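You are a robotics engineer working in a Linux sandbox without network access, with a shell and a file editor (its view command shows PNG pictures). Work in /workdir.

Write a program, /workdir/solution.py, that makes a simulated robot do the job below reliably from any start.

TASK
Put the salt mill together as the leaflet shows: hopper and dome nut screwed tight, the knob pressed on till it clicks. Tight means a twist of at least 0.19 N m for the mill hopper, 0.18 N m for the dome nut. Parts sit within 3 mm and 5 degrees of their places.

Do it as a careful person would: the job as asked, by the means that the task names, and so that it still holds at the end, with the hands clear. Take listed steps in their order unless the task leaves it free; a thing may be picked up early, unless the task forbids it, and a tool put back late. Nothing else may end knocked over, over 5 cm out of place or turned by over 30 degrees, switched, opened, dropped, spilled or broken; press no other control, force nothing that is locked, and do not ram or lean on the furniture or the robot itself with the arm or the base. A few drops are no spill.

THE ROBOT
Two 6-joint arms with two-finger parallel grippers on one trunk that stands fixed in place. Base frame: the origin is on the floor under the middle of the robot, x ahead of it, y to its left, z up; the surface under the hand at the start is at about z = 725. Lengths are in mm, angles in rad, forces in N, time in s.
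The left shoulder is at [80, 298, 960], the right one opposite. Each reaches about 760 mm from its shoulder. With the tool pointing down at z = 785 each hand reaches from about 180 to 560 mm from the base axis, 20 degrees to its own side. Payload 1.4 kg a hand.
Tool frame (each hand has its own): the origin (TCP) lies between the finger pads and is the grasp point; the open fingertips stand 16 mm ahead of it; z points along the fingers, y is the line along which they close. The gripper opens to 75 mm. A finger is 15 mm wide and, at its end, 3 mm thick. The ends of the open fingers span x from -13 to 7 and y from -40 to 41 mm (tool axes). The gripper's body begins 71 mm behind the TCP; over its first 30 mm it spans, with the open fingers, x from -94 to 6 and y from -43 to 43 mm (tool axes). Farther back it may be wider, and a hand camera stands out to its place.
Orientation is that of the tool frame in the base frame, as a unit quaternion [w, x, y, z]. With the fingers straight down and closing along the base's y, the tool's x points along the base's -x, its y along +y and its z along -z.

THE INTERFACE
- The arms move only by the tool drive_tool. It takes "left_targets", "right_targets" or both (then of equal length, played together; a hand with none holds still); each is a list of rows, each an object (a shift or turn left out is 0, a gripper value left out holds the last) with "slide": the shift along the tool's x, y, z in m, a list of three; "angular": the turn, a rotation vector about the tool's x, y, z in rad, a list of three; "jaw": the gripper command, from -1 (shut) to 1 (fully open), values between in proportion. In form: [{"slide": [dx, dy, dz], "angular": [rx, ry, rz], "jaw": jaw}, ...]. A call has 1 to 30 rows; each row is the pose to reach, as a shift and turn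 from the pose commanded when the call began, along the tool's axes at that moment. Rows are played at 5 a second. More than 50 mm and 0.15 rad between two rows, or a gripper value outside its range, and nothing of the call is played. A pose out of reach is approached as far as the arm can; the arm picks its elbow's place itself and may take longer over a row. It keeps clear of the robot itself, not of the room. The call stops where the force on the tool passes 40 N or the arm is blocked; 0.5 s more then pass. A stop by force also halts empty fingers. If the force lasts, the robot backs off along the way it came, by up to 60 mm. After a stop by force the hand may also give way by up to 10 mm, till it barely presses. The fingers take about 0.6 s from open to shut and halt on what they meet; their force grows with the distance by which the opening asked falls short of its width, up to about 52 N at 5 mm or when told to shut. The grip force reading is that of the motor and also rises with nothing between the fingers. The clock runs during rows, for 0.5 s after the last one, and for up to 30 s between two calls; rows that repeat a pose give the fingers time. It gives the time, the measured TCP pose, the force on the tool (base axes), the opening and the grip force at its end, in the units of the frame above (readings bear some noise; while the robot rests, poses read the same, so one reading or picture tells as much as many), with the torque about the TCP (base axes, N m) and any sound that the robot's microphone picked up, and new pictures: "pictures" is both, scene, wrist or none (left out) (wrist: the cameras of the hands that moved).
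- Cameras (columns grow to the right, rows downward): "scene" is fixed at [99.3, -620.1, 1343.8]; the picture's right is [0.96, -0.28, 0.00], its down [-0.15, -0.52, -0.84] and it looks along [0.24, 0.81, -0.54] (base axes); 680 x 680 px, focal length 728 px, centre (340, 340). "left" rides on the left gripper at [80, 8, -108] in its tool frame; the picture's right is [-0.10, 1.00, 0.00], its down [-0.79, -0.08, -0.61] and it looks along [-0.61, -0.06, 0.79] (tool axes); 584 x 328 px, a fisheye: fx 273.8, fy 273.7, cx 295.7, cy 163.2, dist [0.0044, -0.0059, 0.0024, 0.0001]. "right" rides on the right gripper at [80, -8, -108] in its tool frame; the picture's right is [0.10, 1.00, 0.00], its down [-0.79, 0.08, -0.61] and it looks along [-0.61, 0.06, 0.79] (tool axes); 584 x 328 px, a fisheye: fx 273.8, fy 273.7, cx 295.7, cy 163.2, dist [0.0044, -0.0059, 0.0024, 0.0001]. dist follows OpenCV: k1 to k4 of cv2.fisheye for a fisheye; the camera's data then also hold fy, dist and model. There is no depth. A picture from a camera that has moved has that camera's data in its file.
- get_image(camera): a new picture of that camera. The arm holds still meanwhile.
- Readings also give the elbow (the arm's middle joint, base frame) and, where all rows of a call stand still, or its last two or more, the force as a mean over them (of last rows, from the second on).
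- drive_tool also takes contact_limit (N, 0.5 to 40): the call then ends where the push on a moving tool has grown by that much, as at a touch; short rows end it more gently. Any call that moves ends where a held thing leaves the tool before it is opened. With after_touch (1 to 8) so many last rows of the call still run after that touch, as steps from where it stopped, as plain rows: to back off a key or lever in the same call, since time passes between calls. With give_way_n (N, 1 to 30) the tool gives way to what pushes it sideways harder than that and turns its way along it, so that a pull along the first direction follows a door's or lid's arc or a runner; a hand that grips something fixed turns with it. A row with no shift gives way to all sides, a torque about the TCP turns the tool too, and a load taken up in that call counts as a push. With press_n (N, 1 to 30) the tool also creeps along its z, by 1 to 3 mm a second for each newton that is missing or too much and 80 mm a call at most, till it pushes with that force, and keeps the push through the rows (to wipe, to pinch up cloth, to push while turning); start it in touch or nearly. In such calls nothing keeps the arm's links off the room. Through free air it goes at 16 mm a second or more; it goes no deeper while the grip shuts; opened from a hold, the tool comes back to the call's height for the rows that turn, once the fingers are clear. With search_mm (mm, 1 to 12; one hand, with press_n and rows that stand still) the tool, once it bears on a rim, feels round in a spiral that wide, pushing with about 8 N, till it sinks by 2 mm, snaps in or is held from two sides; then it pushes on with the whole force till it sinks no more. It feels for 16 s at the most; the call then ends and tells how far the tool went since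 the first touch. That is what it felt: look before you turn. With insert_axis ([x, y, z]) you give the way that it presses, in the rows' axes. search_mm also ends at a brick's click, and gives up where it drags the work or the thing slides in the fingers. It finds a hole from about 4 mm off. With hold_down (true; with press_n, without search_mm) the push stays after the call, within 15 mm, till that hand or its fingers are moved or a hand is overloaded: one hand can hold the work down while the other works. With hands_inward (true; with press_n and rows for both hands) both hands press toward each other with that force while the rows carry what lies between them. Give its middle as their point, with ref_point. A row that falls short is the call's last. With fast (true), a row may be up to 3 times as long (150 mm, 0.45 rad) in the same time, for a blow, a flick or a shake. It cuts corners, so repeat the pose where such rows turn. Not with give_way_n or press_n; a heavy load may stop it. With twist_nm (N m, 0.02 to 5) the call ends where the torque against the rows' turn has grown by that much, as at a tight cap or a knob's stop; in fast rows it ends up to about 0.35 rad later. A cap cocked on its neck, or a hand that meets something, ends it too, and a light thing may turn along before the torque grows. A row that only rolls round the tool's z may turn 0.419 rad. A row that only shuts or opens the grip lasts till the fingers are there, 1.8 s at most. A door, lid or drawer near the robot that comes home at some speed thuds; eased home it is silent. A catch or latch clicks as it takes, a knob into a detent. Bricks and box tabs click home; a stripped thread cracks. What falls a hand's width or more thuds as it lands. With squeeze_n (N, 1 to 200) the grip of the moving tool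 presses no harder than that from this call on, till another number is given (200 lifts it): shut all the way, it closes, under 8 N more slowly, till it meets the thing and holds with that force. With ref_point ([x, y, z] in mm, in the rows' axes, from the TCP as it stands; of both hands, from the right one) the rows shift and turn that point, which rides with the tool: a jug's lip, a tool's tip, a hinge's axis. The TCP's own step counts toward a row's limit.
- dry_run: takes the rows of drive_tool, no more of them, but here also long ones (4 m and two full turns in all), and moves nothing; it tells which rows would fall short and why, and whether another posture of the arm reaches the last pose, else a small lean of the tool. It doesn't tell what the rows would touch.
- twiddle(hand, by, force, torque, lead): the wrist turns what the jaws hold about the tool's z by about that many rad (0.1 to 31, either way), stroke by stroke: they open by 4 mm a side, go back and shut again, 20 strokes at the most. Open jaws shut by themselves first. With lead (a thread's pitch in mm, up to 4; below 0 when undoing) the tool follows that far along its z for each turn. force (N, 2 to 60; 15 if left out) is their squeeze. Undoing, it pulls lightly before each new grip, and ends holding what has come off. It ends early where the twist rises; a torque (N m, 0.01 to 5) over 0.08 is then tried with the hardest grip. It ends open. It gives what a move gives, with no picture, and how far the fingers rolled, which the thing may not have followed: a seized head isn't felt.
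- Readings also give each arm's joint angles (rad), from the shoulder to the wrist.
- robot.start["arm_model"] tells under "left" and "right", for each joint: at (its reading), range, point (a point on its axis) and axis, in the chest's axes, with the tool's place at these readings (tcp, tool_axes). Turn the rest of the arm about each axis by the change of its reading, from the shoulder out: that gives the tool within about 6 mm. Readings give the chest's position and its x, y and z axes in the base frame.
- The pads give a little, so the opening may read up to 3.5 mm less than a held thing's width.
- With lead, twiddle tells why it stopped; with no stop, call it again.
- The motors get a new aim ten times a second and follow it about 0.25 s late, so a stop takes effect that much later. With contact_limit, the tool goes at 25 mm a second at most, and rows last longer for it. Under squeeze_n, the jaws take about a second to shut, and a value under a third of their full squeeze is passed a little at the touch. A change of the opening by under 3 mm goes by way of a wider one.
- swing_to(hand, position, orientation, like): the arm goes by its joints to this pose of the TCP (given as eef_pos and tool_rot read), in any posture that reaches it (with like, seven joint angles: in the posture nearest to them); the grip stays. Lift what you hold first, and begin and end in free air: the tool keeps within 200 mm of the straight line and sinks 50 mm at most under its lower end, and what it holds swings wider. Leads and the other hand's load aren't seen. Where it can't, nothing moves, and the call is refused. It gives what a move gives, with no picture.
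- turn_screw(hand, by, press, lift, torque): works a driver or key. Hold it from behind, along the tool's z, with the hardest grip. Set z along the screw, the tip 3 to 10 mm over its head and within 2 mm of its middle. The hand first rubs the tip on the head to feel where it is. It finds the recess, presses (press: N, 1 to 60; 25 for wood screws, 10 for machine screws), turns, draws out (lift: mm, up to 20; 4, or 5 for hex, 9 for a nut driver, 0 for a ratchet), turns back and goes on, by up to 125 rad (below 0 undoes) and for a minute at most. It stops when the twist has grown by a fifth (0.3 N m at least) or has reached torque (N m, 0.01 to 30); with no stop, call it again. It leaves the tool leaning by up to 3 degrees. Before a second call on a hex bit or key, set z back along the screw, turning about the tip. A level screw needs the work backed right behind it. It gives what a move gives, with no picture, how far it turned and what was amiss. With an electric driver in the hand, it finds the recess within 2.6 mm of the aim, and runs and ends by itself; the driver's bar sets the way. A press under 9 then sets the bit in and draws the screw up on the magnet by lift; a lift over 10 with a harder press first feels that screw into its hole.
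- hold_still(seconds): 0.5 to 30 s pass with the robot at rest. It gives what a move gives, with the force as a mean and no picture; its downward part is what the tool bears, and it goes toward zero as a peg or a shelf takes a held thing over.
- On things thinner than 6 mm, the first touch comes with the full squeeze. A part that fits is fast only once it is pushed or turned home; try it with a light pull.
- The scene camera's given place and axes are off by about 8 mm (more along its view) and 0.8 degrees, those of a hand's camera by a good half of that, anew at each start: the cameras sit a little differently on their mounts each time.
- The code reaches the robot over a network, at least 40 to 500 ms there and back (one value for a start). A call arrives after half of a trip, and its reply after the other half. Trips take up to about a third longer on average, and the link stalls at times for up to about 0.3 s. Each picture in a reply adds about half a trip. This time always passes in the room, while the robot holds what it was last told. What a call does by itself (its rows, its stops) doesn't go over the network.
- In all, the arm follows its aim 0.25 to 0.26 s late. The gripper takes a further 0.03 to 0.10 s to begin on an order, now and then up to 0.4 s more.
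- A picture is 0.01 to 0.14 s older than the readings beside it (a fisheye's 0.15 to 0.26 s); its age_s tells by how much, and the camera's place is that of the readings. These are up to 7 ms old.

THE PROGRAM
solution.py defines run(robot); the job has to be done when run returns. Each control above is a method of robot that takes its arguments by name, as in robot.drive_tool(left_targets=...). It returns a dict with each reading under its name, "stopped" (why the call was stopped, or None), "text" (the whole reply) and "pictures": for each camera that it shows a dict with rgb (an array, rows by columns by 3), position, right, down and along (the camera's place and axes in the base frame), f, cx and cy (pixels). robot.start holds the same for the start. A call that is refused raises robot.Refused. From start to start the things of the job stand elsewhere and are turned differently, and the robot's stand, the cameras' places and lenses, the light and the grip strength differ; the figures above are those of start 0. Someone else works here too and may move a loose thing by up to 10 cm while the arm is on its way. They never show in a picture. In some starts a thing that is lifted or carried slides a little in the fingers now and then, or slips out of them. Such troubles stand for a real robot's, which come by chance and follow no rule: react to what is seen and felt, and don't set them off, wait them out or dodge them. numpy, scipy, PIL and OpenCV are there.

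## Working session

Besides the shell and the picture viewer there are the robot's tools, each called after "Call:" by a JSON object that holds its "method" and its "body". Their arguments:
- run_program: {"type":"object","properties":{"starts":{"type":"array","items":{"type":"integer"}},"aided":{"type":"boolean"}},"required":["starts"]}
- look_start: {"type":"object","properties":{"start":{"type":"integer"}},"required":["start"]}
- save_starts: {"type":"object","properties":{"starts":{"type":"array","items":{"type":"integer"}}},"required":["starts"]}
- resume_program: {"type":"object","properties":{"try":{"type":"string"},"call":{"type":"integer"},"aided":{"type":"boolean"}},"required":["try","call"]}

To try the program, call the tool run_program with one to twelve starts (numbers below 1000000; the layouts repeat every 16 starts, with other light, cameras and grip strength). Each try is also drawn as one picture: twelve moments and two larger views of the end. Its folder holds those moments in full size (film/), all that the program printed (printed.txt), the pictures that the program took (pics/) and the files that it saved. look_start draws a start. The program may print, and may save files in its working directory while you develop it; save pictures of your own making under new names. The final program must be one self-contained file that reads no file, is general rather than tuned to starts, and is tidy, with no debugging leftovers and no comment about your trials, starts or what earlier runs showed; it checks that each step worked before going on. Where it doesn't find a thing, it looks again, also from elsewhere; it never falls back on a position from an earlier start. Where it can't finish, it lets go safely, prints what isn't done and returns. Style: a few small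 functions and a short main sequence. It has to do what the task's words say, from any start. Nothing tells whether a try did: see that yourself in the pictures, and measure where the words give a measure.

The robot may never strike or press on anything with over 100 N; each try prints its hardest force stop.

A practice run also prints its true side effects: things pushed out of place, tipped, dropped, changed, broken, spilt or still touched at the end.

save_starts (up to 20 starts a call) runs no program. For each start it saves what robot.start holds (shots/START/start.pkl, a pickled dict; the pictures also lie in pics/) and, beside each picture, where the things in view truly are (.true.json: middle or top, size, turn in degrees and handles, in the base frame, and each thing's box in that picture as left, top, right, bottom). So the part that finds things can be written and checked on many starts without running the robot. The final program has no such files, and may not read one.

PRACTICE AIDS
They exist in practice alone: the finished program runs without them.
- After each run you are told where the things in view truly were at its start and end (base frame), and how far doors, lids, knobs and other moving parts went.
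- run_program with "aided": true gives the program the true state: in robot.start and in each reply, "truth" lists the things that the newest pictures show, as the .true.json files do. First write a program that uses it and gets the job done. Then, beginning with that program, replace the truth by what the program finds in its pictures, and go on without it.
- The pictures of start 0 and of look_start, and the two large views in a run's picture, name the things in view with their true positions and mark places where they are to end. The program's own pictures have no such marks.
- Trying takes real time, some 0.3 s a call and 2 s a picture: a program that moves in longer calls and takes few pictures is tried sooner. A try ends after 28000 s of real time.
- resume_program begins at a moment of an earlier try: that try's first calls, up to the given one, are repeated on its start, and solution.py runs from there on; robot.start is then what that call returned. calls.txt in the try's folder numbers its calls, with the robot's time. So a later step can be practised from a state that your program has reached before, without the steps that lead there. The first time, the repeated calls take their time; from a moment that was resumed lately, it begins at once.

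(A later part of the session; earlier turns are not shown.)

Call:
{"method": "run_program", "body": {"starts": [28,29,30,31,32,33,34,36,37,39,42,43], "aided": true}}

```text
start 28: the program ran to its end; ended at 483 s after 223 calls; force stops 0; side effects: none; picture: runs/023_start28/film.png
truly, at the start (base frame, mm): mill drawer middle [425.0, 194.0, 746.0], turned -53.0 degrees; burr ring middle [613.0, 127.0, 735.0], turned -86.0 degrees; mill spindle middle [540.0, 202.0, 791.0], turned -99.0 degrees; hopper lid middle [397.0, -228.0, 737.0], turned 147.0 degrees; thrust collar middle [400.0, -145.0, 729.0], turned 134.0 degrees; mill crank middle [479.0, -211.0, 735.0], turned -79.0 degrees; mill hopper middle [372.0, -59.0, 752.0], turned -168.0 degrees; dome nut middle [610.0, -132.0, 735.0], turned -124.0 degrees; crank knob middle [389.0, 59.0, 742.0], turned -30.0 degrees; ale bottle middle [465.0, 340.0, 828.0], turned -104.0 degrees; salt mill base middle [550.0, 5.0, 766.0], turned -90.0 degrees; handle end cap middle [380.0, 395.0, 734.0], turned -90.0 degrees; spindle rest middle [540.0, 202.0, 733.0], turned -99.0 degrees; ale bottle middle [465.0, 440.0, 828.0], turned -82.0 degrees; ale bottle middle [570.0, 340.0, 828.0], turned -95.0 degrees; ale bottle middle [570.0, 440.0, 828.0], turned -70.0 degrees
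truly, at the end (base frame, mm): mill drawer middle [482.0, 5.0, 757.0], turned -91.0 degrees; burr ring middle [613.0, 127.0, 735.0], turned -86.0 degrees; mill spindle middle [540.0, 202.0, 791.0], turned -99.0 degrees; hopper lid middle [397.0, -228.0, 737.0], turned 147.0 degrees; thrust collar middle [400.0, -145.0, 729.0], turned 134.0 degrees; mill crank middle [479.0, -211.0, 735.0], turned -79.0 degrees; mill hopper middle [552.0, -196.0, 752.0], turned 162.0 degrees; dome nut middle [610.0, -132.0, 735.0], turned -124.0 degrees; crank knob middle [473.0, 122.0, 742.0], turned -29.0 degrees; salt mill base middle [550.0, 5.0, 766.0], turned -90.0 degrees; spindle rest middle [540.0, 202.0, 733.0], turned -99.0 degrees; leaflet middle [730.0, 92.0, 830.0], turned -90.0 degrees; ale bottle middle [465.0, 340.0, 828.0], turned -104.0 degrees; ale bottle middle [570.0, 340.0, 828.0], turned -95.0 degrees; handle end cap middle [380.0, 395.0, 734.0], turned -90.0 degrees; ale bottle middle [465.0, 440.0, 828.0], turned -82.0 degrees
Trying to put the drawer in: the drawer does not enter its bay
  File "solution.py", line 1864, in checkpoint
    pickle.dump(d,open('ck_%d.pkl'%REC.n,'wb')); json.dump(key_of(REC.last),open('ck_%d.key'%REC.n,'w'))
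    ~~~~~~~~~~~^^^^^^^^^^^^^^^^^^^^^^^^^^^^^^^^
_pickle.PicklingError: Can't pickle <class '<run_path>.Grip'>: import of module '<run_path>' failed

[223 483s] END real 953 cpu 127

start 29: the program ran to its end; ended at 297 s after 129 calls; force stops 0; side effects: none; picture: runs/023_start29/film.png
truly, at the start (base frame, mm): mill drawer middle [293.0, 133.0, 746.0], turned 92.0 degrees; burr ring middle [483.0, 190.0, 735.0], turned -102.0 degrees; mill spindle middle [398.0, 204.0, 791.0], turned -84.0 degrees; hopper lid middle [321.0, 46.0, 737.0], turned 102.0 degrees; thrust collar middle [255.0, -44.0, 729.0], turned -157.0 degrees; mill crank middle [461.0, -47.0, 735.0], turned -18.0 degrees; mill hopper middle [347.0, 299.0, 752.0], turned -125.0 degrees; dome nut middle [286.0, -149.0, 735.0], turned -94.0 degrees; crank knob middle [347.0, -70.0, 742.0], turned 143.0 degrees; ale bottle middle [365.0, 390.0, 828.0], turned -104.0 degrees; salt mill base middle [450.0, 55.0, 766.0], turned -90.0 degrees; spindle rest middle [398.0, 204.0, 733.0], turned -84.0 degrees; ale bottle middle [470.0, 390.0, 828.0], turned -95.0 degrees; ale bottle middle [365.0, 490.0, 828.0], turned -82.0 degrees; handle end cap middle [280.0, 445.0, 734.0], turned -90.0 degrees; ale bottle middle [470.0, 490.0, 828.0], turned -70.0 degrees
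truly, at the end (base frame, mm): mill drawer middle [381.0, 54.0, 757.0], turned -89.0 degrees; burr ring middle [483.0, 190.0, 735.0], turned -102.0 degrees; mill spindle middle [398.0, 204.0, 791.0], turned -84.0 degrees; hopper lid middle [406.0, -124.0, 737.0], turned 73.0 degrees; thrust collar middle [255.0, -44.0, 729.0], turned -157.0 degrees; mill crank middle [461.0, -47.0, 735.0], turned -18.0 degrees; mill hopper middle [347.0, 299.0, 752.0], turned -125.0 degrees; dome nut middle [286.0, -149.0, 735.0], turned -94.0 degrees; crank knob middle [347.0, -70.0, 742.0], turned 143.0 degrees; salt mill base middle [450.0, 55.0, 766.0], turned -90.0 degrees; spindle rest middle [398.0, 204.0, 733.0], turned -84.0 degrees; ale bottle middle [365.0, 390.0, 828.0], turned -104.0 degrees; leaflet middle [640.0, 70.0, 830.0], turned -94.0 degrees; ale bottle middle [365.0, 490.0, 828.0], turned -82.0 degrees; ale bottle middle [470.0, 390.0, 828.0], turned -95.0 degrees; handle end cap middle [280.0, 445.0, 734.0], turned -90.0 degrees
  File "solution.py", line 1864, in checkpoint
    pickle.dump(d,open('ck_%d.pkl'%REC.n,'wb')); json.dump(key_of(REC.last),open('ck_%d.key'%REC.n,'w'))
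    ~~~~~~~~~~~^^^^^^^^^^^^^^^^^^^^^^^^^^^^^^^^
_pickle.PicklingError: Can't pickle <class '<run_path>.Grip'>: import of module '<run_path>' failed

[129 297s] END real 689 cpu 91

start 30: the program ran to its end; ended at 511 s after 201 calls; force stops 0; side effects: none; picture: runs/023_start30/film.png
truly, at the start (base frame, mm): mill drawer middle [420.0, 157.0, 746.0], turned -168.0 degrees; burr ring middle [581.0, 158.0, 735.0], turned -103.0 degrees; mill spindle middle [560.0, 256.0, 791.0], turned -105.0 degrees; hopper lid middle [461.0, -65.0, 737.0], turned 34.0 degrees; thrust collar middle [578.0, -80.0, 729.0], turned 135.0 degrees; mill crank middle [441.0, -164.0, 735.0], turned 1.0 degrees; mill hopper middle [432.0, 307.0, 752.0], turned 177.0 degrees; dome nut middle [385.0, -63.0, 735.0], turned 47.0 degrees; crank knob middle [432.0, 50.0, 742.0], turned 76.0 degrees; ale bottle middle [465.0, 390.0, 828.0], turned -104.0 degrees; handle end cap middle [380.0, 445.0, 734.0], turned -90.0 degrees; ale bottle middle [465.0, 490.0, 828.0], turned -82.0 degrees; ale bottle middle [570.0, 390.0, 828.0], turned -95.0 degrees; spindle rest middle [560.0, 256.0, 733.0], turned -105.0 degrees; salt mill base middle [550.0, 55.0, 766.0], turned -90.0 degrees; ale bottle middle [570.0, 490.0, 828.0], turned -70.0 degrees
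truly, at the end (base frame, mm): mill drawer middle [481.0, 55.0, 757.0], turned -91.0 degrees; burr ring middle [581.0, 158.0, 735.0], turned -103.0 degrees; mill spindle middle [560.0, 256.0, 791.0], turned -105.0 degrees; hopper lid middle [461.0, -65.0, 737.0], turned 34.0 degrees; thrust collar middle [578.0, -80.0, 729.0], turned 135.0 degrees; mill crank middle [441.0, -164.0, 735.0], turned 1.0 degrees; mill hopper middle [432.0, 307.0, 752.0], turned 177.0 degrees; dome nut middle [385.0, -63.0, 735.0], turned 47.0 degrees; crank knob middle [499.0, 186.0, 742.0], turned 76.0 degrees; salt mill base middle [550.0, 55.0, 766.0], turned -90.0 degrees; spindle rest middle [560.0, 256.0, 733.0], turned -105.0 degrees; leaflet middle [726.0, 55.0, 830.0], turned -90.0 degrees; ale bottle middle [465.0, 390.0, 828.0], turned -104.0 degrees; ale bottle middle [570.0, 390.0, 828.0], turned -95.0 degrees; handle end cap middle [380.0, 445.0, 734.0], turned -90.0 degrees; ale bottle middle [465.0, 490.0, 828.0], turned -82.0 degrees
Trying to put the drawer in: the drawer does not enter its bay
  File "solution.py", line 1864, in checkpoint
    pickle.dump(d,open('ck_%d.pkl'%REC.n,'wb')); json.dump(key_of(REC.last),open('ck_%d.key'%REC.n,'w'))
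    ~~~~~~~~~~~^^^^^^^^^^^^^^^^^^^^^^^^^^^^^^^^
_pickle.PicklingError: Can't pickle <class '<run_path>.Grip'>: import of module '<run_path>' failed

[201 511s] END real 964 cpu 137

start 31: the program ran to its end; ended at 1019 s after 466 calls; force stops 0; side effects: none; picture: runs/023_start31/film.png
truly, at the start (base frame, mm): mill drawer middle [298.0, 129.0, 746.0], turned -89.0 degrees; burr ring middle [492.0, 116.0, 735.0], turned -122.0 degrees; mill spindle middle [400.0, 236.0, 791.0], turned -129.0 degrees; hopper lid middle [406.0, -145.0, 737.0], turned -28.0 degrees; thrust collar middle [289.0, -228.0, 729.0], turned 53.0 degrees; mill crank middle [318.0, -7.0, 735.0], turned 146.0 degrees; mill hopper middle [298.0, 216.0, 752.0], turned 103.0 degrees; dome nut middle [294.0, -164.0, 735.0], turned -45.0 degrees; crank knob middle [295.0, -99.0, 742.0], turned -41.0 degrees; salt mill base middle [450.0, 5.0, 766.0], turned -90.0 degrees; ale bottle middle [365.0, 340.0, 828.0], turned -104.0 degrees; spindle rest middle [400.0, 236.0, 733.0], turned -129.0 degrees; ale bottle middle [470.0, 340.0, 828.0], turned -95.0 degrees; ale bottle middle [365.0, 440.0, 828.0], turned -82.0 degrees; handle end cap middle [280.0, 395.0, 734.0], turned -90.0 degrees; serving bowl middle [685.0, -165.0, 1105.0], turned 90.0 degrees
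truly, at the end (base frame, mm): mill drawer middle [292.0, 127.0, 746.0], turned -148.0 degrees; burr ring middle [492.0, 116.0, 735.0], turned -122.0 degrees; mill spindle middle [400.0, 236.0, 791.0], turned -129.0 degrees; hopper lid middle [406.0, -145.0, 737.0], turned -28.0 degrees; thrust collar middle [289.0, -228.0, 729.0], turned 53.0 degrees; mill crank middle [469.0, -206.0, 735.0], turned 119.0 degrees; mill hopper middle [298.0, 216.0, 752.0], turned 103.0 degrees; dome nut middle [294.0, -164.0, 735.0], turned -45.0 degrees; crank knob middle [341.0, -144.0, 742.0], turned -38.0 degrees; ale bottle middle [365.0, 340.0, 828.0], turned -104.0 degrees; ale bottle middle [365.0, 440.0, 828.0], turned -82.0 degrees; ale bottle middle [470.0, 340.0, 828.0], turned -95.0 degrees; ale bottle middle [470.0, 440.0, 828.0], turned -70.0 degrees; handle end cap middle [280.0, 395.0, 734.0], turned -90.0 degrees; spindle rest middle [400.0, 236.0, 733.0], turned -129.0 degrees; linen tray middle [548.0, -487.0, 762.0], turned -90.0 degrees
Trying to put the drawer in: the drawer does not enter its bay
Trying to put the drawer in: the drawer does not enter its bay
Trying to put the drawer in: the drawer does not enter its bay
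Trying to put the drawer in: the drawer does not enter its bay
Not done: put the drawer in
[466 1018s] END real 1697 cpu 240

start 32: the program ran to its end; ended at 893 s after 390 calls; force stops 0; side effects: none; picture: runs/023_start32/film.png
truly, at the start (base frame, mm): mill drawer middle [287.0, 266.0, 746.0], turned -164.0 degrees; burr ring middle [379.0, 165.0, 735.0], turned -90.0 degrees; mill spindle middle [386.0, 281.0, 791.0], turned -80.0 degrees; hopper lid middle [465.0, -87.0, 737.0], turned -145.0 degrees; thrust collar middle [266.0, -101.0, 729.0], turned 71.0 degrees; mill crank middle [382.0, -79.0, 735.0], turned -107.0 degrees; mill hopper middle [303.0, 149.0, 752.0], turned 112.0 degrees; dome nut middle [294.0, 32.0, 735.0], turned -20.0 degrees; crank knob middle [506.0, -179.0, 742.0], turned -73.0 degrees; ale bottle middle [365.0, 390.0, 828.0], turned -104.0 degrees; spindle rest middle [386.0, 281.0, 733.0], turned -80.0 degrees; salt mill base middle [450.0, 55.0, 766.0], turned -90.0 degrees; ale bottle middle [470.0, 390.0, 828.0], turned -95.0 degrees; ale bottle middle [365.0, 490.0, 828.0], turned -82.0 degrees; handle end cap middle [280.0, 445.0, 734.0], turned -90.0 degrees; ale bottle middle [470.0, 490.0, 828.0], turned -70.0 degrees
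truly, at the end (base frame, mm): mill drawer middle [283.0, 305.0, 746.0], turned -122.0 degrees; burr ring middle [379.0, 165.0, 735.0], turned -90.0 degrees; mill spindle middle [386.0, 281.0, 791.0], turned -80.0 degrees; hopper lid middle [465.0, -87.0, 737.0], turned -145.0 degrees; thrust collar middle [266.0, -101.0, 729.0], turned 71.0 degrees; mill crank middle [382.0, -79.0, 735.0], turned -107.0 degrees; mill hopper middle [303.0, 149.0, 752.0], turned 112.0 degrees; dome nut middle [323.0, -57.0, 735.0], turned -21.0 degrees; crank knob middle [506.0, -179.0, 742.0], turned -73.0 degrees; ale bottle middle [365.0, 390.0, 828.0], turned -104.0 degrees; ale bottle middle [365.0, 490.0, 828.0], turned -82.0 degrees; ale bottle middle [470.0, 390.0, 828.0], turned -95.0 degrees; ale bottle middle [470.0, 490.0, 828.0], turned -70.0 degrees; handle end cap middle [280.0, 445.0, 734.0], turned -90.0 degrees; spindle rest middle [386.0, 281.0, 733.0], turned -80.0 degrees; linen tray middle [548.0, -437.0, 762.0], turned -90.0 degrees
Trying to put the drawer in: the drawer does not enter its bay
Trying to put the drawer in: the drawer does not enter its bay
Trying to put the drawer in: the drawer does not enter its bay
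Trying to put the drawer in: stopped in row 9 (left hand): the held thing left the tool; the commanded pose is now the measured one
Not done: put the drawer in
[390 893s] END real 1510 cpu 205

start 33: the program ran to its end; ended at 243 s after 105 calls; force stops 0; side effects: mill drawer is still touched; picture: runs/023_start33/film.png
truly, at the start (base frame, mm): mill drawer middle [468.0, 89.0, 746.0], turned 14.0 degrees; burr ring middle [552.0, 52.0, 735.0], turned -93.0 degrees; mill spindle middle [568.0, 190.0, 791.0], turned -101.0 degrees; hopper lid middle [365.0, 41.0, 737.0], turned 8.0 degrees; thrust collar middle [461.0, -283.0, 729.0], turned 138.0 degrees; mill crank middle [453.0, -217.0, 735.0], turned -172.0 degrees; mill hopper middle [373.0, 249.0, 752.0], turned -93.0 degrees; dome nut middle [354.0, -151.0, 735.0], turned 80.0 degrees; crank knob middle [424.0, -43.0, 742.0], turned 160.0 degrees; ale bottle middle [465.0, 290.0, 828.0], turned -104.0 degrees; handle end cap middle [380.0, 345.0, 734.0], turned -90.0 degrees; ale bottle middle [465.0, 390.0, 828.0], turned -82.0 degrees; ale bottle middle [570.0, 290.0, 828.0], turned -95.0 degrees; salt mill base middle [550.0, -45.0, 766.0], turned -90.0 degrees; spindle rest middle [568.0, 190.0, 733.0], turned -101.0 degrees; ale bottle middle [570.0, 390.0, 828.0], turned -70.0 degrees
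truly, at the end (base frame, mm): mill drawer middle [474.0, -38.0, 757.0], turned -97.0 degrees; burr ring middle [552.0, 52.0, 735.0], turned -93.0 degrees; mill spindle middle [568.0, 190.0, 791.0], turned -101.0 degrees; hopper lid middle [365.0, 41.0, 737.0], turned 8.0 degrees; thrust collar middle [461.0, -283.0, 729.0], turned 138.0 degrees; mill crank middle [453.0, -217.0, 735.0], turned -172.0 degrees; mill hopper middle [373.0, 249.0, 752.0], turned -93.0 degrees; dome nut middle [354.0, -151.0, 735.0], turned 80.0 degrees; crank knob middle [415.0, -152.0, 742.0], turned 161.0 degrees; salt mill base middle [548.0, -44.0, 766.0], turned -91.0 degrees; spindle rest middle [568.0, 190.0, 733.0], turned -101.0 degrees; leaflet middle [730.0, -19.0, 830.0], turned -91.0 degrees; ale bottle middle [465.0, 290.0, 828.0], turned -104.0 degrees; ale bottle middle [570.0, 290.0, 828.0], turned -95.0 degrees; handle end cap middle [380.0, 345.0, 734.0], turned -90.0 degrees; ale bottle middle [465.0, 390.0, 828.0], turned -82.0 degrees
  File "solution.py", line 1864, in checkpoint
    pickle.dump(d,open('ck_%d.pkl'%REC.n,'wb')); json.dump(key_of(REC.last),open('ck_%d.key'%REC.n,'w'))
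    ~~~~~~~~~~~^^^^^^^^^^^^^^^^^^^^^^^^^^^^^^^^
_pickle.PicklingError: Can't pickle <class '<run_path>.Grip'>: import of module '<run_path>' failed

[105 243s] END real 594 cpu 76

start 34: the program ran to its end; ended at 701 s after 315 calls; force stops 0; side effects: none; picture: runs/023_start34/film.png
truly, at the start (base frame, mm): mill drawer middle [452.0, 102.0, 746.0], turned -83.0 degrees; burr ring middle [579.0, 133.0, 735.0], turned -91.0 degrees; mill spindle middle [609.0, 238.0, 791.0], turned -102.0 degrees; hopper lid middle [620.0, -117.0, 737.0], turned -18.0 degrees; thrust collar middle [441.0, -67.0, 729.0], turned 90.0 degrees; mill crank middle [522.0, -156.0, 735.0], turned 13.0 degrees; mill hopper middle [399.0, 5.0, 752.0], turned 120.0 degrees; dome nut middle [508.0, 210.0, 735.0], turned 42.0 degrees; crank knob middle [417.0, -143.0, 742.0], turned -131.0 degrees; ale bottle middle [515.0, 340.0, 828.0], turned -104.0 degrees; handle end cap middle [430.0, 395.0, 734.0], turned -90.0 degrees; ale bottle middle [515.0, 440.0, 828.0], turned -82.0 degrees; ale bottle middle [620.0, 340.0, 828.0], turned -95.0 degrees; spindle rest middle [609.0, 238.0, 733.0], turned -102.0 degrees; salt mill base middle [600.0, 5.0, 766.0], turned -90.0 degrees; ale bottle middle [620.0, 440.0, 828.0], turned -70.0 degrees
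truly, at the end (base frame, mm): mill drawer middle [532.0, 4.0, 757.0], turned -90.0 degrees; burr ring middle [579.0, 133.0, 735.0], turned -91.0 degrees; mill spindle middle [609.0, 238.0, 791.0], turned -102.0 degrees; hopper lid middle [620.0, -117.0, 737.0], turned -18.0 degrees; thrust collar middle [441.0, -67.0, 729.0], turned 90.0 degrees; mill crank middle [522.0, -156.0, 735.0], turned 13.0 degrees; mill hopper middle [420.0, -218.0, 752.0], turned 90.0 degrees; dome nut middle [508.0, 210.0, 735.0], turned 42.0 degrees; crank knob middle [417.0, -143.0, 742.0], turned -131.0 degrees; salt mill base middle [600.0, 5.0, 766.0], turned -90.0 degrees; leaflet middle [792.0, 33.0, 829.0], turned -94.0 degrees; spindle rest middle [609.0, 238.0, 733.0], turned -102.0 degrees; ale bottle middle [515.0, 340.0, 828.0], turned -104.0 degrees; ale bottle middle [620.0, 340.0, 828.0], turned -95.0 degrees; handle end cap middle [430.0, 395.0, 734.0], turned -90.0 degrees; serving bowl middle [835.0, -165.0, 1105.0], turned 90.0 degrees
Trying to put the drawer in: the drawer does not enter its bay
Trying to put the drawer in: the drawer does not enter its bay
  File "solution.py", line 1864, in checkpoint
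    pickle.dump(d,open('ck_%d.pkl'%REC.n,'wb')); json.dump(key_of(REC.last),open('ck_%d.key'%REC.n,'w'))
    ~~~~~~~~~~~^^^^^^^^^^^^^^^^^^^^^^^^^^^^^^^^
_pickle.PicklingError: Can't pickle <class '<run_path>.Grip'>: import of module '<run_path>' failed

[315 701s] END real 1303 cpu 178

start 36: the program ran to its end; ended at 339 s after 141 calls; force stops 0; side effects: none; picture: runs/023_start36/film.png
truly, at the start (base frame, mm): mill drawer middle [366.0, 278.0, 746.0], turned -38.0 degrees; burr ring middle [540.0, 279.0, 735.0], turned -92.0 degrees; mill spindle middle [523.0, 370.0, 791.0], turned -101.0 degrees; hopper lid middle [366.0, 82.0, 737.0], turned -85.0 degrees; thrust collar middle [366.0, 157.0, 729.0], turned -31.0 degrees; mill crank middle [444.0, -3.0, 735.0], turned -110.0 degrees; mill hopper middle [412.0, 396.0, 752.0], turned -6.0 degrees; dome nut middle [319.0, -75.0, 735.0], turned -70.0 degrees; crank knob middle [383.0, -38.0, 742.0], turned 114.0 degrees; ale bottle middle [415.0, 490.0, 828.0], turned -104.0 degrees; ale bottle middle [520.0, 490.0, 828.0], turned -95.0 degrees; handle end cap middle [330.0, 545.0, 734.0], turned -90.0 degrees; ale bottle middle [415.0, 590.0, 828.0], turned -82.0 degrees; spindle rest middle [523.0, 370.0, 733.0], turned -101.0 degrees; salt mill base middle [500.0, 155.0, 766.0], turned -90.0 degrees; ale bottle middle [520.0, 590.0, 828.0], turned -70.0 degrees
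truly, at the end (base frame, mm): mill drawer middle [426.0, 155.0, 757.0], turned -90.0 degrees; burr ring middle [540.0, 279.0, 735.0], turned -92.0 degrees; mill spindle middle [523.0, 370.0, 791.0], turned -101.0 degrees; hopper lid middle [356.0, 36.0, 737.0], turned -85.0 degrees; thrust collar middle [526.0, 27.0, 729.0], turned -61.0 degrees; mill crank middle [444.0, -3.0, 735.0], turned -110.0 degrees; mill hopper middle [412.0, 396.0, 752.0], turned -6.0 degrees; dome nut middle [319.0, -75.0, 735.0], turned -70.0 degrees; crank knob middle [383.0, -38.0, 742.0], turned 114.0 degrees; salt mill base middle [500.0, 155.0, 766.0], turned -90.0 degrees; spindle rest middle [523.0, 370.0, 733.0], turned -101.0 degrees; leaflet middle [700.0, 217.0, 830.0], turned -99.0 degrees; ale bottle middle [415.0, 490.0, 828.0], turned -104.0 degrees; ale bottle middle [520.0, 490.0, 828.0], turned -95.0 degrees; linen tray middle [598.0, -337.0, 762.0], turned -90.0 degrees; handle end cap middle [330.0, 545.0, 734.0], turned -90.0 degrees
  File "solution.py", line 1864, in checkpoint
    pickle.dump(d,open('ck_%d.pkl'%REC.n,'wb')); json.dump(key_of(REC.last),open('ck_%d.key'%REC.n,'w'))
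    ~~~~~~~~~~~^^^^^^^^^^^^^^^^^^^^^^^^^^^^^^^^
_pickle.PicklingError: Can't pickle <class '<run_path>.Grip'>: import of module '<run_path>' failed

[141 339s] END real 738 cpu 89

start 37: the program ran to its end; ended at 318 s after 123 calls; force stops 0; side effects: none; picture: runs/023_start37/film.png
truly, at the start (base frame, mm): mill drawer middle [346.0, 32.0, 746.0], turned 83.0 degrees; burr ring middle [527.0, 160.0, 735.0], turned -86.0 degrees; mill spindle middle [406.0, 151.0, 791.0], turned -91.0 degrees; hopper lid middle [492.0, -139.0, 737.0], turned -62.0 degrees; thrust collar middle [374.0, -249.0, 729.0], turned -37.0 degrees; mill crank middle [423.0, -163.0, 735.0], turned 90.0 degrees; mill hopper middle [317.0, 296.0, 752.0], turned 6.0 degrees; dome nut middle [335.0, -171.0, 735.0], turned 54.0 degrees; crank knob middle [385.0, -69.0, 742.0], turned -133.0 degrees; spindle rest middle [406.0, 151.0, 733.0], turned -91.0 degrees; ale bottle middle [415.0, 340.0, 828.0], turned -104.0 degrees; salt mill base middle [500.0, 5.0, 766.0], turned -90.0 degrees; ale bottle middle [520.0, 340.0, 828.0], turned -95.0 degrees; handle end cap middle [330.0, 395.0, 734.0], turned -90.0 degrees; ale bottle middle [415.0, 440.0, 828.0], turned -82.0 degrees; ale bottle middle [520.0, 440.0, 828.0], turned -70.0 degrees
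truly, at the end (base frame, mm): mill drawer middle [429.0, 6.0, 757.0], turned -92.0 degrees; burr ring middle [527.0, 160.0, 735.0], turned -86.0 degrees; mill spindle middle [406.0, 151.0, 791.0], turned -91.0 degrees; hopper lid middle [492.0, -139.0, 737.0], turned -62.0 degrees; thrust collar middle [374.0, -249.0, 729.0], turned -37.0 degrees; mill crank middle [423.0, -163.0, 735.0], turned 90.0 degrees; mill hopper middle [317.0, 296.0, 752.0], turned 6.0 degrees; dome nut middle [335.0, -171.0, 735.0], turned 54.0 degrees; crank knob middle [385.0, -69.0, 742.0], turned -133.0 degrees; salt mill base middle [500.0, 5.0, 766.0], turned -90.0 degrees; spindle rest middle [406.0, 151.0, 733.0], turned -91.0 degrees; leaflet middle [667.0, 35.0, 830.0], turned -93.0 degrees; ale bottle middle [415.0, 340.0, 828.0], turned -104.0 degrees; ale bottle middle [520.0, 340.0, 828.0], turned -95.0 degrees; handle end cap middle [330.0, 395.0, 734.0], turned -90.0 degrees; linen tray middle [598.0, -487.0, 762.0], turned -90.0 degrees
Trying to put the drawer in: the drawer is not where it was seen
  File "solution.py", line 1864, in checkpoint
    pickle.dump(d,open('ck_%d.pkl'%REC.n,'wb')); json.dump(key_of(REC.last),open('ck_%d.key'%REC.n,'w'))
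    ~~~~~~~~~~~^^^^^^^^^^^^^^^^^^^^^^^^^^^^^^^^
_pickle.PicklingError: Can't pickle <class '<run_path>.Grip'>: import of module '<run_path>' failed

[123 318s] END real 684 cpu 105

start 39: the program ran to its end; ended at 954 s after 446 calls; force stops 0; side effects: none; picture: runs/023_start39/film.png
truly, at the start (base frame, mm): mill drawer middle [353.0, 148.0, 746.0], turned -104.0 degrees; burr ring middle [480.0, 157.0, 735.0], turned -116.0 degrees; mill spindle middle [471.0, 279.0, 791.0], turned -66.0 degrees; hopper lid middle [437.0, -97.0, 737.0], turned -34.0 degrees; thrust collar middle [308.0, -45.0, 729.0], turned -139.0 degrees; mill crank middle [371.0, 50.0, 735.0], turned 25.0 degrees; mill hopper middle [386.0, 291.0, 752.0], turned -179.0 degrees; dome nut middle [296.0, 231.0, 735.0], turned -178.0 degrees; crank knob middle [314.0, -159.0, 742.0], turned -62.0 degrees; ale bottle middle [415.0, 390.0, 828.0], turned -104.0 degrees; ale bottle middle [520.0, 390.0, 828.0], turned -95.0 degrees; spindle rest middle [471.0, 279.0, 733.0], turned -66.0 degrees; ale bottle middle [415.0, 490.0, 828.0], turned -82.0 degrees; handle end cap middle [330.0, 445.0, 734.0], turned -90.0 degrees; ale bottle middle [520.0, 490.0, 828.0], turned -70.0 degrees; salt mill base middle [500.0, 55.0, 766.0], turned -90.0 degrees
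truly, at the end (base frame, mm): mill drawer middle [338.0, 170.0, 746.0], turned -119.0 degrees; burr ring middle [480.0, 157.0, 735.0], turned -116.0 degrees; mill spindle middle [471.0, 279.0, 791.0], turned -66.0 degrees; hopper lid middle [437.0, -97.0, 737.0], turned -34.0 degrees; thrust collar middle [308.0, -45.0, 729.0], turned -139.0 degrees; mill crank middle [516.0, -157.0, 735.0], turned 1.0 degrees; mill hopper middle [386.0, 291.0, 752.0], turned -179.0 degrees; dome nut middle [296.0, 231.0, 735.0], turned -178.0 degrees; crank knob middle [314.0, -159.0, 742.0], turned -62.0 degrees; ale bottle middle [415.0, 390.0, 828.0], turned -104.0 degrees; ale bottle middle [415.0, 490.0, 828.0], turned -82.0 degrees; handle end cap middle [330.0, 445.0, 734.0], turned -90.0 degrees; ale bottle middle [520.0, 390.0, 828.0], turned -95.0 degrees; ale bottle middle [520.0, 490.0, 828.0], turned -70.0 degrees; spindle rest middle [471.0, 279.0, 733.0], turned -66.0 degrees; linen tray middle [598.0, -437.0, 762.0], turned -90.0 degrees
Trying to put the drawer in: the drawer does not enter its bay
Trying to put the drawer in: the drawer does not enter its bay
Trying to put the drawer in: the drawer does not enter its bay
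Trying to put the drawer in: the drawer does not enter its bay
Not done: put the drawer in
[446 954s] END real 1609 cpu 225

start 42: the program ran to its end; ended at 208 s after 79 calls; force stops 0; side effects: none; picture: runs/023_start42/film.png
truly, at the start (base frame, mm): mill drawer middle [351.0, 113.0, 746.0], turned 73.0 degrees; burr ring middle [480.0, 230.0, 735.0], turned -69.0 degrees; mill spindle middle [525.0, 314.0, 791.0], turned -82.0 degrees; hopper lid middle [403.0, 0.0, 737.0], turned -88.0 degrees; thrust collar middle [508.0, -21.0, 729.0], turned -21.0 degrees; mill crank middle [427.0, -73.0, 735.0], turned 2.0 degrees; mill hopper middle [371.0, 343.0, 752.0], turned 115.0 degrees; dome nut middle [340.0, 16.0, 735.0], turned 13.0 degrees; crank knob middle [311.0, -112.0, 742.0], turned 147.0 degrees; ale bottle middle [415.0, 440.0, 828.0], turned -104.0 degrees; ale bottle middle [520.0, 440.0, 828.0], turned -95.0 degrees; spindle rest middle [525.0, 314.0, 733.0], turned -82.0 degrees; salt mill base middle [500.0, 105.0, 766.0], turned -90.0 degrees; ale bottle middle [415.0, 540.0, 828.0], turned -82.0 degrees; handle end cap middle [330.0, 495.0, 734.0], turned -90.0 degrees; linen tray middle [598.0, -387.0, 762.0], turned -90.0 degrees
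truly, at the end (base frame, mm): mill drawer middle [431.0, 105.0, 757.0], turned -89.0 degrees; burr ring middle [480.0, 230.0, 735.0], turned -69.0 degrees; mill spindle middle [525.0, 314.0, 791.0], turned -82.0 degrees; hopper lid middle [403.0, 0.0, 737.0], turned -88.0 degrees; thrust collar middle [508.0, -21.0, 729.0], turned -21.0 degrees; mill crank middle [427.0, -73.0, 735.0], turned 2.0 degrees; mill hopper middle [371.0, 343.0, 752.0], turned 115.0 degrees; dome nut middle [340.0, 16.0, 735.0], turned 13.0 degrees; salt mill base middle [500.0, 105.0, 766.0], turned -90.0 degrees; leaflet middle [662.0, 101.0, 830.0], turned -91.0 degrees; spindle rest middle [525.0, 314.0, 733.0], turned -82.0 degrees; ale bottle middle [415.0, 440.0, 828.0], turned -104.0 degrees; ale bottle middle [415.0, 540.0, 828.0], turned -82.0 degrees; handle end cap middle [330.0, 495.0, 734.0], turned -90.0 degrees; ale bottle middle [520.0, 440.0, 828.0], turned -95.0 degrees; ale bottle middle [520.0, 540.0, 828.0], turned -70.0 degrees
  File "solution.py", line 1864, in checkpoint
    pickle.dump(d,open('ck_%d.pkl'%REC.n,'wb')); json.dump(key_of(REC.last),open('ck_%d.key'%REC.n,'w'))
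    ~~~~~~~~~~~^^^^^^^^^^^^^^^^^^^^^^^^^^^^^^^^
_pickle.PicklingError: Can't pickle <class '<run_path>.Grip'>: import of module '<run_path>' failed

[79 208s] END real 543 cpu 70

start 43: the program ran to its end; ended at 280 s after 107 calls; force stops 0; side effects: none; picture: runs/023_start43/film.png
truly, at the start (base frame, mm): mill drawer middle [352.0, 90.0, 746.0], turned -93.0 degrees; burr ring middle [482.0, 71.0, 735.0], turned -81.0 degrees; mill spindle middle [463.0, 146.0, 791.0], turned -75.0 degrees; hopper lid middle [445.0, -221.0, 737.0], turned 61.0 degrees; thrust collar middle [454.0, -302.0, 729.0], turned -123.0 degrees; mill crank middle [336.0, -195.0, 735.0], turned 86.0 degrees; mill hopper middle [247.0, -127.0, 752.0], turned 99.0 degrees; dome nut middle [280.0, -244.0, 735.0], turned -101.0 degrees; crank knob middle [310.0, -33.0, 742.0], turned 45.0 degrees; ale bottle middle [365.0, 390.0, 828.0], turned -82.0 degrees; ale bottle middle [365.0, 290.0, 828.0], turned -104.0 degrees; handle end cap middle [280.0, 345.0, 734.0], turned -90.0 degrees; ale bottle middle [470.0, 390.0, 828.0], turned -70.0 degrees; ale bottle middle [470.0, 290.0, 828.0], turned -95.0 degrees; caddy base middle [415.0, 565.0, 736.0], turned -90.0 degrees; salt mill base middle [450.0, -45.0, 766.0], turned -90.0 degrees
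truly, at the end (base frame, mm): mill drawer middle [383.0, -45.0, 757.0], turned -89.0 degrees; burr ring middle [482.0, 71.0, 735.0], turned -81.0 degrees; mill spindle middle [463.0, 146.0, 791.0], turned -75.0 degrees; hopper lid middle [445.0, -221.0, 737.0], turned 61.0 degrees; thrust collar middle [454.0, -302.0, 729.0], turned -123.0 degrees; mill crank middle [336.0, -195.0, 735.0], turned 86.0 degrees; mill hopper middle [247.0, -127.0, 752.0], turned 99.0 degrees; dome nut middle [280.0, -244.0, 735.0], turned -101.0 degrees; crank knob middle [318.0, -112.0, 742.0], turned 37.0 degrees; salt mill base middle [450.0, -45.0, 766.0], turned -90.0 degrees; spindle rest middle [463.0, 146.0, 733.0], turned -75.0 degrees; ale bottle middle [365.0, 390.0, 828.0], turned -82.0 degrees; ale bottle middle [365.0, 290.0, 828.0], turned -104.0 degrees; leaflet middle [630.0, -51.0, 830.0], turned -95.0 degrees; ale bottle middle [470.0, 390.0, 828.0], turned -70.0 degrees; ale bottle middle [470.0, 290.0, 828.0], turned -95.0 degrees
Trying to put the drawer in: the knob is not where it was seen
  File "solution.py", line 1864, in checkpoint
    pickle.dump(d,open('ck_%d.pkl'%REC.n,'wb')); json.dump(key_of(REC.last),open('ck_%d.key'%REC.n,'w'))
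    ~~~~~~~~~~~^^^^^^^^^^^^^^^^^^^^^^^^^^^^^^^^
_pickle.PicklingError: Can't pickle <class '<run_path>.Grip'>: import of module '<run_path>' failed

[107 280s] END real 595 cpu 98
```

```bash
cd /workdir && ls && wc -l src/*.py dev/*.py && cat dev/rec.py && cat tr.sh mk.sh
```

```text
G0.pkl
__pycache__
core.py
dev
ed.py
jl.py
lay.py
ledges.py
lib0.py
mk.sh
mock.py
old
pics
plan_test.py
py
reach.py
runs
shots
solution.py
src
start0
t.py
t2.py
t3.py
tr.sh
util.py
v
   153 src/a_geometry.py
   226 src/b_camera.py
   210 src/c_shapes.py
   174 src/d_arm.py
    58 src/e_find.py
   234 src/f_bench.py
   195 src/g_hands.py
   510 src/h_steps.py
    57 src/i_main.py
    14 dev/full.py
    65 dev/rec.py
    30 dev/x1.py
    13 dev/x2.py
    17 dev/x3.py
    47 dev/x4.py
     8 dev/x5.py
    15 dev/x6.py
    10 dev/x7.py
    38 dev/x8.py
    46 dev/x9.py
    17 dev/y1.py
  2137 total


import pickle, time, os, sys, traceback, glob, json
np.set_printoptions(precision=1, suppress=True, linewidth=200)
NAMES={'base':'salt mill base','drawer':'mill drawer','burr ring':'burr ring','spindle':'mill spindle','spindle rest':'spindle rest','hopper':'mill hopper','lid':'hopper lid','collar':'thrust collar','crank':'mill crank','dome nut':'dome nut','knob':'crank knob'}
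KNOWN={'stopped','text','time_s','chest position','chest axes','truth','pictures','taken'}|{s+'_'+k for s in SIGN for k in ('eef_pos','tool_rot','force','torque','grip_width','grasp_force','joint angles','elbow','mean force')}
class Rec:
    def __init__(s, robot):
        s.robot=robot; s.start=robot.start; s.Refused=robot.Refused; s.n=0; s.t=0; s.truth={}; s.log=open('log.pkl','wb'); s.last=robot.start; s.t0=time.time(); s.state={}
        s.see(robot.start)
    def see(s,r):
        s.t=r.get("time_s",s.t); s.last=r; s.texts=(s.__dict__.get("texts",[])+[r.get("text","")])[-5:]
        for t in r.get('truth') or []: s.truth[t['name']]=t
    def __getattr__(s,name):
        f=getattr(s.robot,name)
        def call(**kw):
            if time.time()>UNTIL: raise SystemError('out of practice time')
            r=f(**kw); s.see(r); s.n+=1
            s.put(dict(kind='call',n=s.n,name=name,kw=kw,reply={k:v for k,v in r.items() if k!='pictures'}))
            if r.get('stopped'): say('   STOPPED',r['stopped'])
            for k in r:
                if k not in KNOWN and 'joints allow' not in k and not k.startswith('stop'): say('   EXTRA',k,str(r[k])[:200])
            return r
        return call
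    def put(s,x): pickle.dump(x,s.log); s.log.flush()
def key_of(r): return [round(r['time_s'],1)]+[round(x,1) for side in SIGN for x in r[side+'_eef_pos']]
def slim(v): return {k:x for k,x in v.__dict__.items() if k not in ('tones','words','spots','free')}
def say(*a):
    with open('trace.txt','a') as f: print('[%d %.0fs]'%(REC.n,REC.t),*a,file=f)
    if a[0].startswith('END'): print('[%d %.0fs]'%(REC.n,REC.t),*a)
def tr(name):
    t=REC.truth.get(NAMES[name]); return 'true(%s y%s t%s z%s)'%(t['centre'][:2],t['yaw'],t['tilt'],t['foot_top_z'][0]) if t else ''
def note(self,tag,names,*rest):
    if tag in('measure','grip','drawer'):
        views,motion,q=rest
        arm=self.arms[views[0].side]
        poses={n:(views[0].hand@arm.grip if tag=='grip' else self.poses[n]) for n in names}
        p=poses[names[0]]; new=p if tag=='drawer' else motion@p
        REC.put(dict(kind='fit',n=REC.n,tag=tag,names=names,views=[slim(v) for v in views],poses=poses,motion=motion if tag!='drawer' else np.eye(4),q=q,all=dict(self.poses),truth=dict(REC.truth)))
        say('  ',tag,names[0],len(names),'q%.2f'%q,'d',apply(motion,p[:3,3])-p[:3,3],'r',np.degrees(rotvec(motion[:3,:3])),'at',new[:3,3],'%.0f'%np.degrees(heading(new)),'sup',[v.support for v in views],tr(names[0]))
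    else: say('  ',tag,names,*[np.round(x,3 if np.abs(x).max()<0.7 else 1).tolist() for x in rest],*[tr(n) for n in names])
Bench.note=note
def checkpoint(b,label,step=None):
    REC.hold_still(seconds=0.5)
    d={k:v for k,v in b.__dict__.items() if k not in('arms','sight','room')}
    d=dict(bench=d,sight=b.sight.__dict__,arms={s:{k:v for k,v in a.__dict__.items() if k not in('robot','other')} for s,a in b.arms.items()},n=REC.n,truth=REC.truth,step=step)
    pickle.dump(d,open('ck_%d.pkl'%REC.n,'wb')); json.dump(key_of(REC.last),open('ck_%d.key'%REC.n,'w'))
    say('CHECKPOINT',label,'call',REC.n,'real %.0f cpu %.0f'%(time.time()-REC.t0,time.process_time()))
def restore(robot):
    if robot.start['time_s']<1: return Assembly(robot),0
    key=np.array(key_of(robot.start))
    dist,f=min((np.abs(np.array(json.load(open(f)))-key).max(),f) for f in glob.glob('/workdir/runs/*/ck_*.key'))
    d=pickle.load(open(f[:-3]+'pkl','rb')); REC.n=d['n']; REC.truth=d['truth']; say('restored',f,dist)
    b=Assembly.__new__(Assembly); b.__dict__.update(d['bench']); b.sight=Sight.__new__(Sight); b.sight.__dict__.update(d['sight']); b.arms={}; b.mishaps=0; b.chance=np.random.default_rng(0)
    b.room=[(TRUNK,np.eye(4)),(SURROUNDINGS,frame((*b.origin,TABLE)))]
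    for s,x in d['arms'].items():
        a=b.arms[s]=Arm.__new__(Arm); a.sag=np.zeros(6); a.friction=FRICTION; a.heard=''; a.middle=0.8; a.__dict__.update(x); a.robot=robot
    b.arms['left'].other,b.arms['right'].other=b.arms['right'],b.arms['left']
    return b,d['step']
def run(robot):
    global REC
    REC=Rec(robot)
    try: main(REC)
    except Exception: say('   ',traceback.format_exc()); print(traceback.format_exc()[-300:])
    say('END real %.0f cpu %.0f'%(time.time()-REC.t0,time.process_time()))
#!/bin/bash
# tr.sh run [from call] [to call]
awk -v a=${2:-0} -v b=${3:-99999} '{n=substr($1,2)+0} /^\[/ {ok=(n>=a&&n<=b)} ok' /workdir/runs/$1/trace.txt | tr -s ' ' | sed "s/true//g; s/\.0\b//g; s/'//g; s/, /,/g; s/ [0-9]*s\]/]/"
#!/bin/bash
# usage: mk.sh dev/X.py minutes
cd /workdir; cat src/*.py dev/rec.py "$1" > solution.py; echo "UNTIL=$(( $(date +%s) + 60*${2:-60} ))" >> solution.py; python3 -m py_compile solution.py
```

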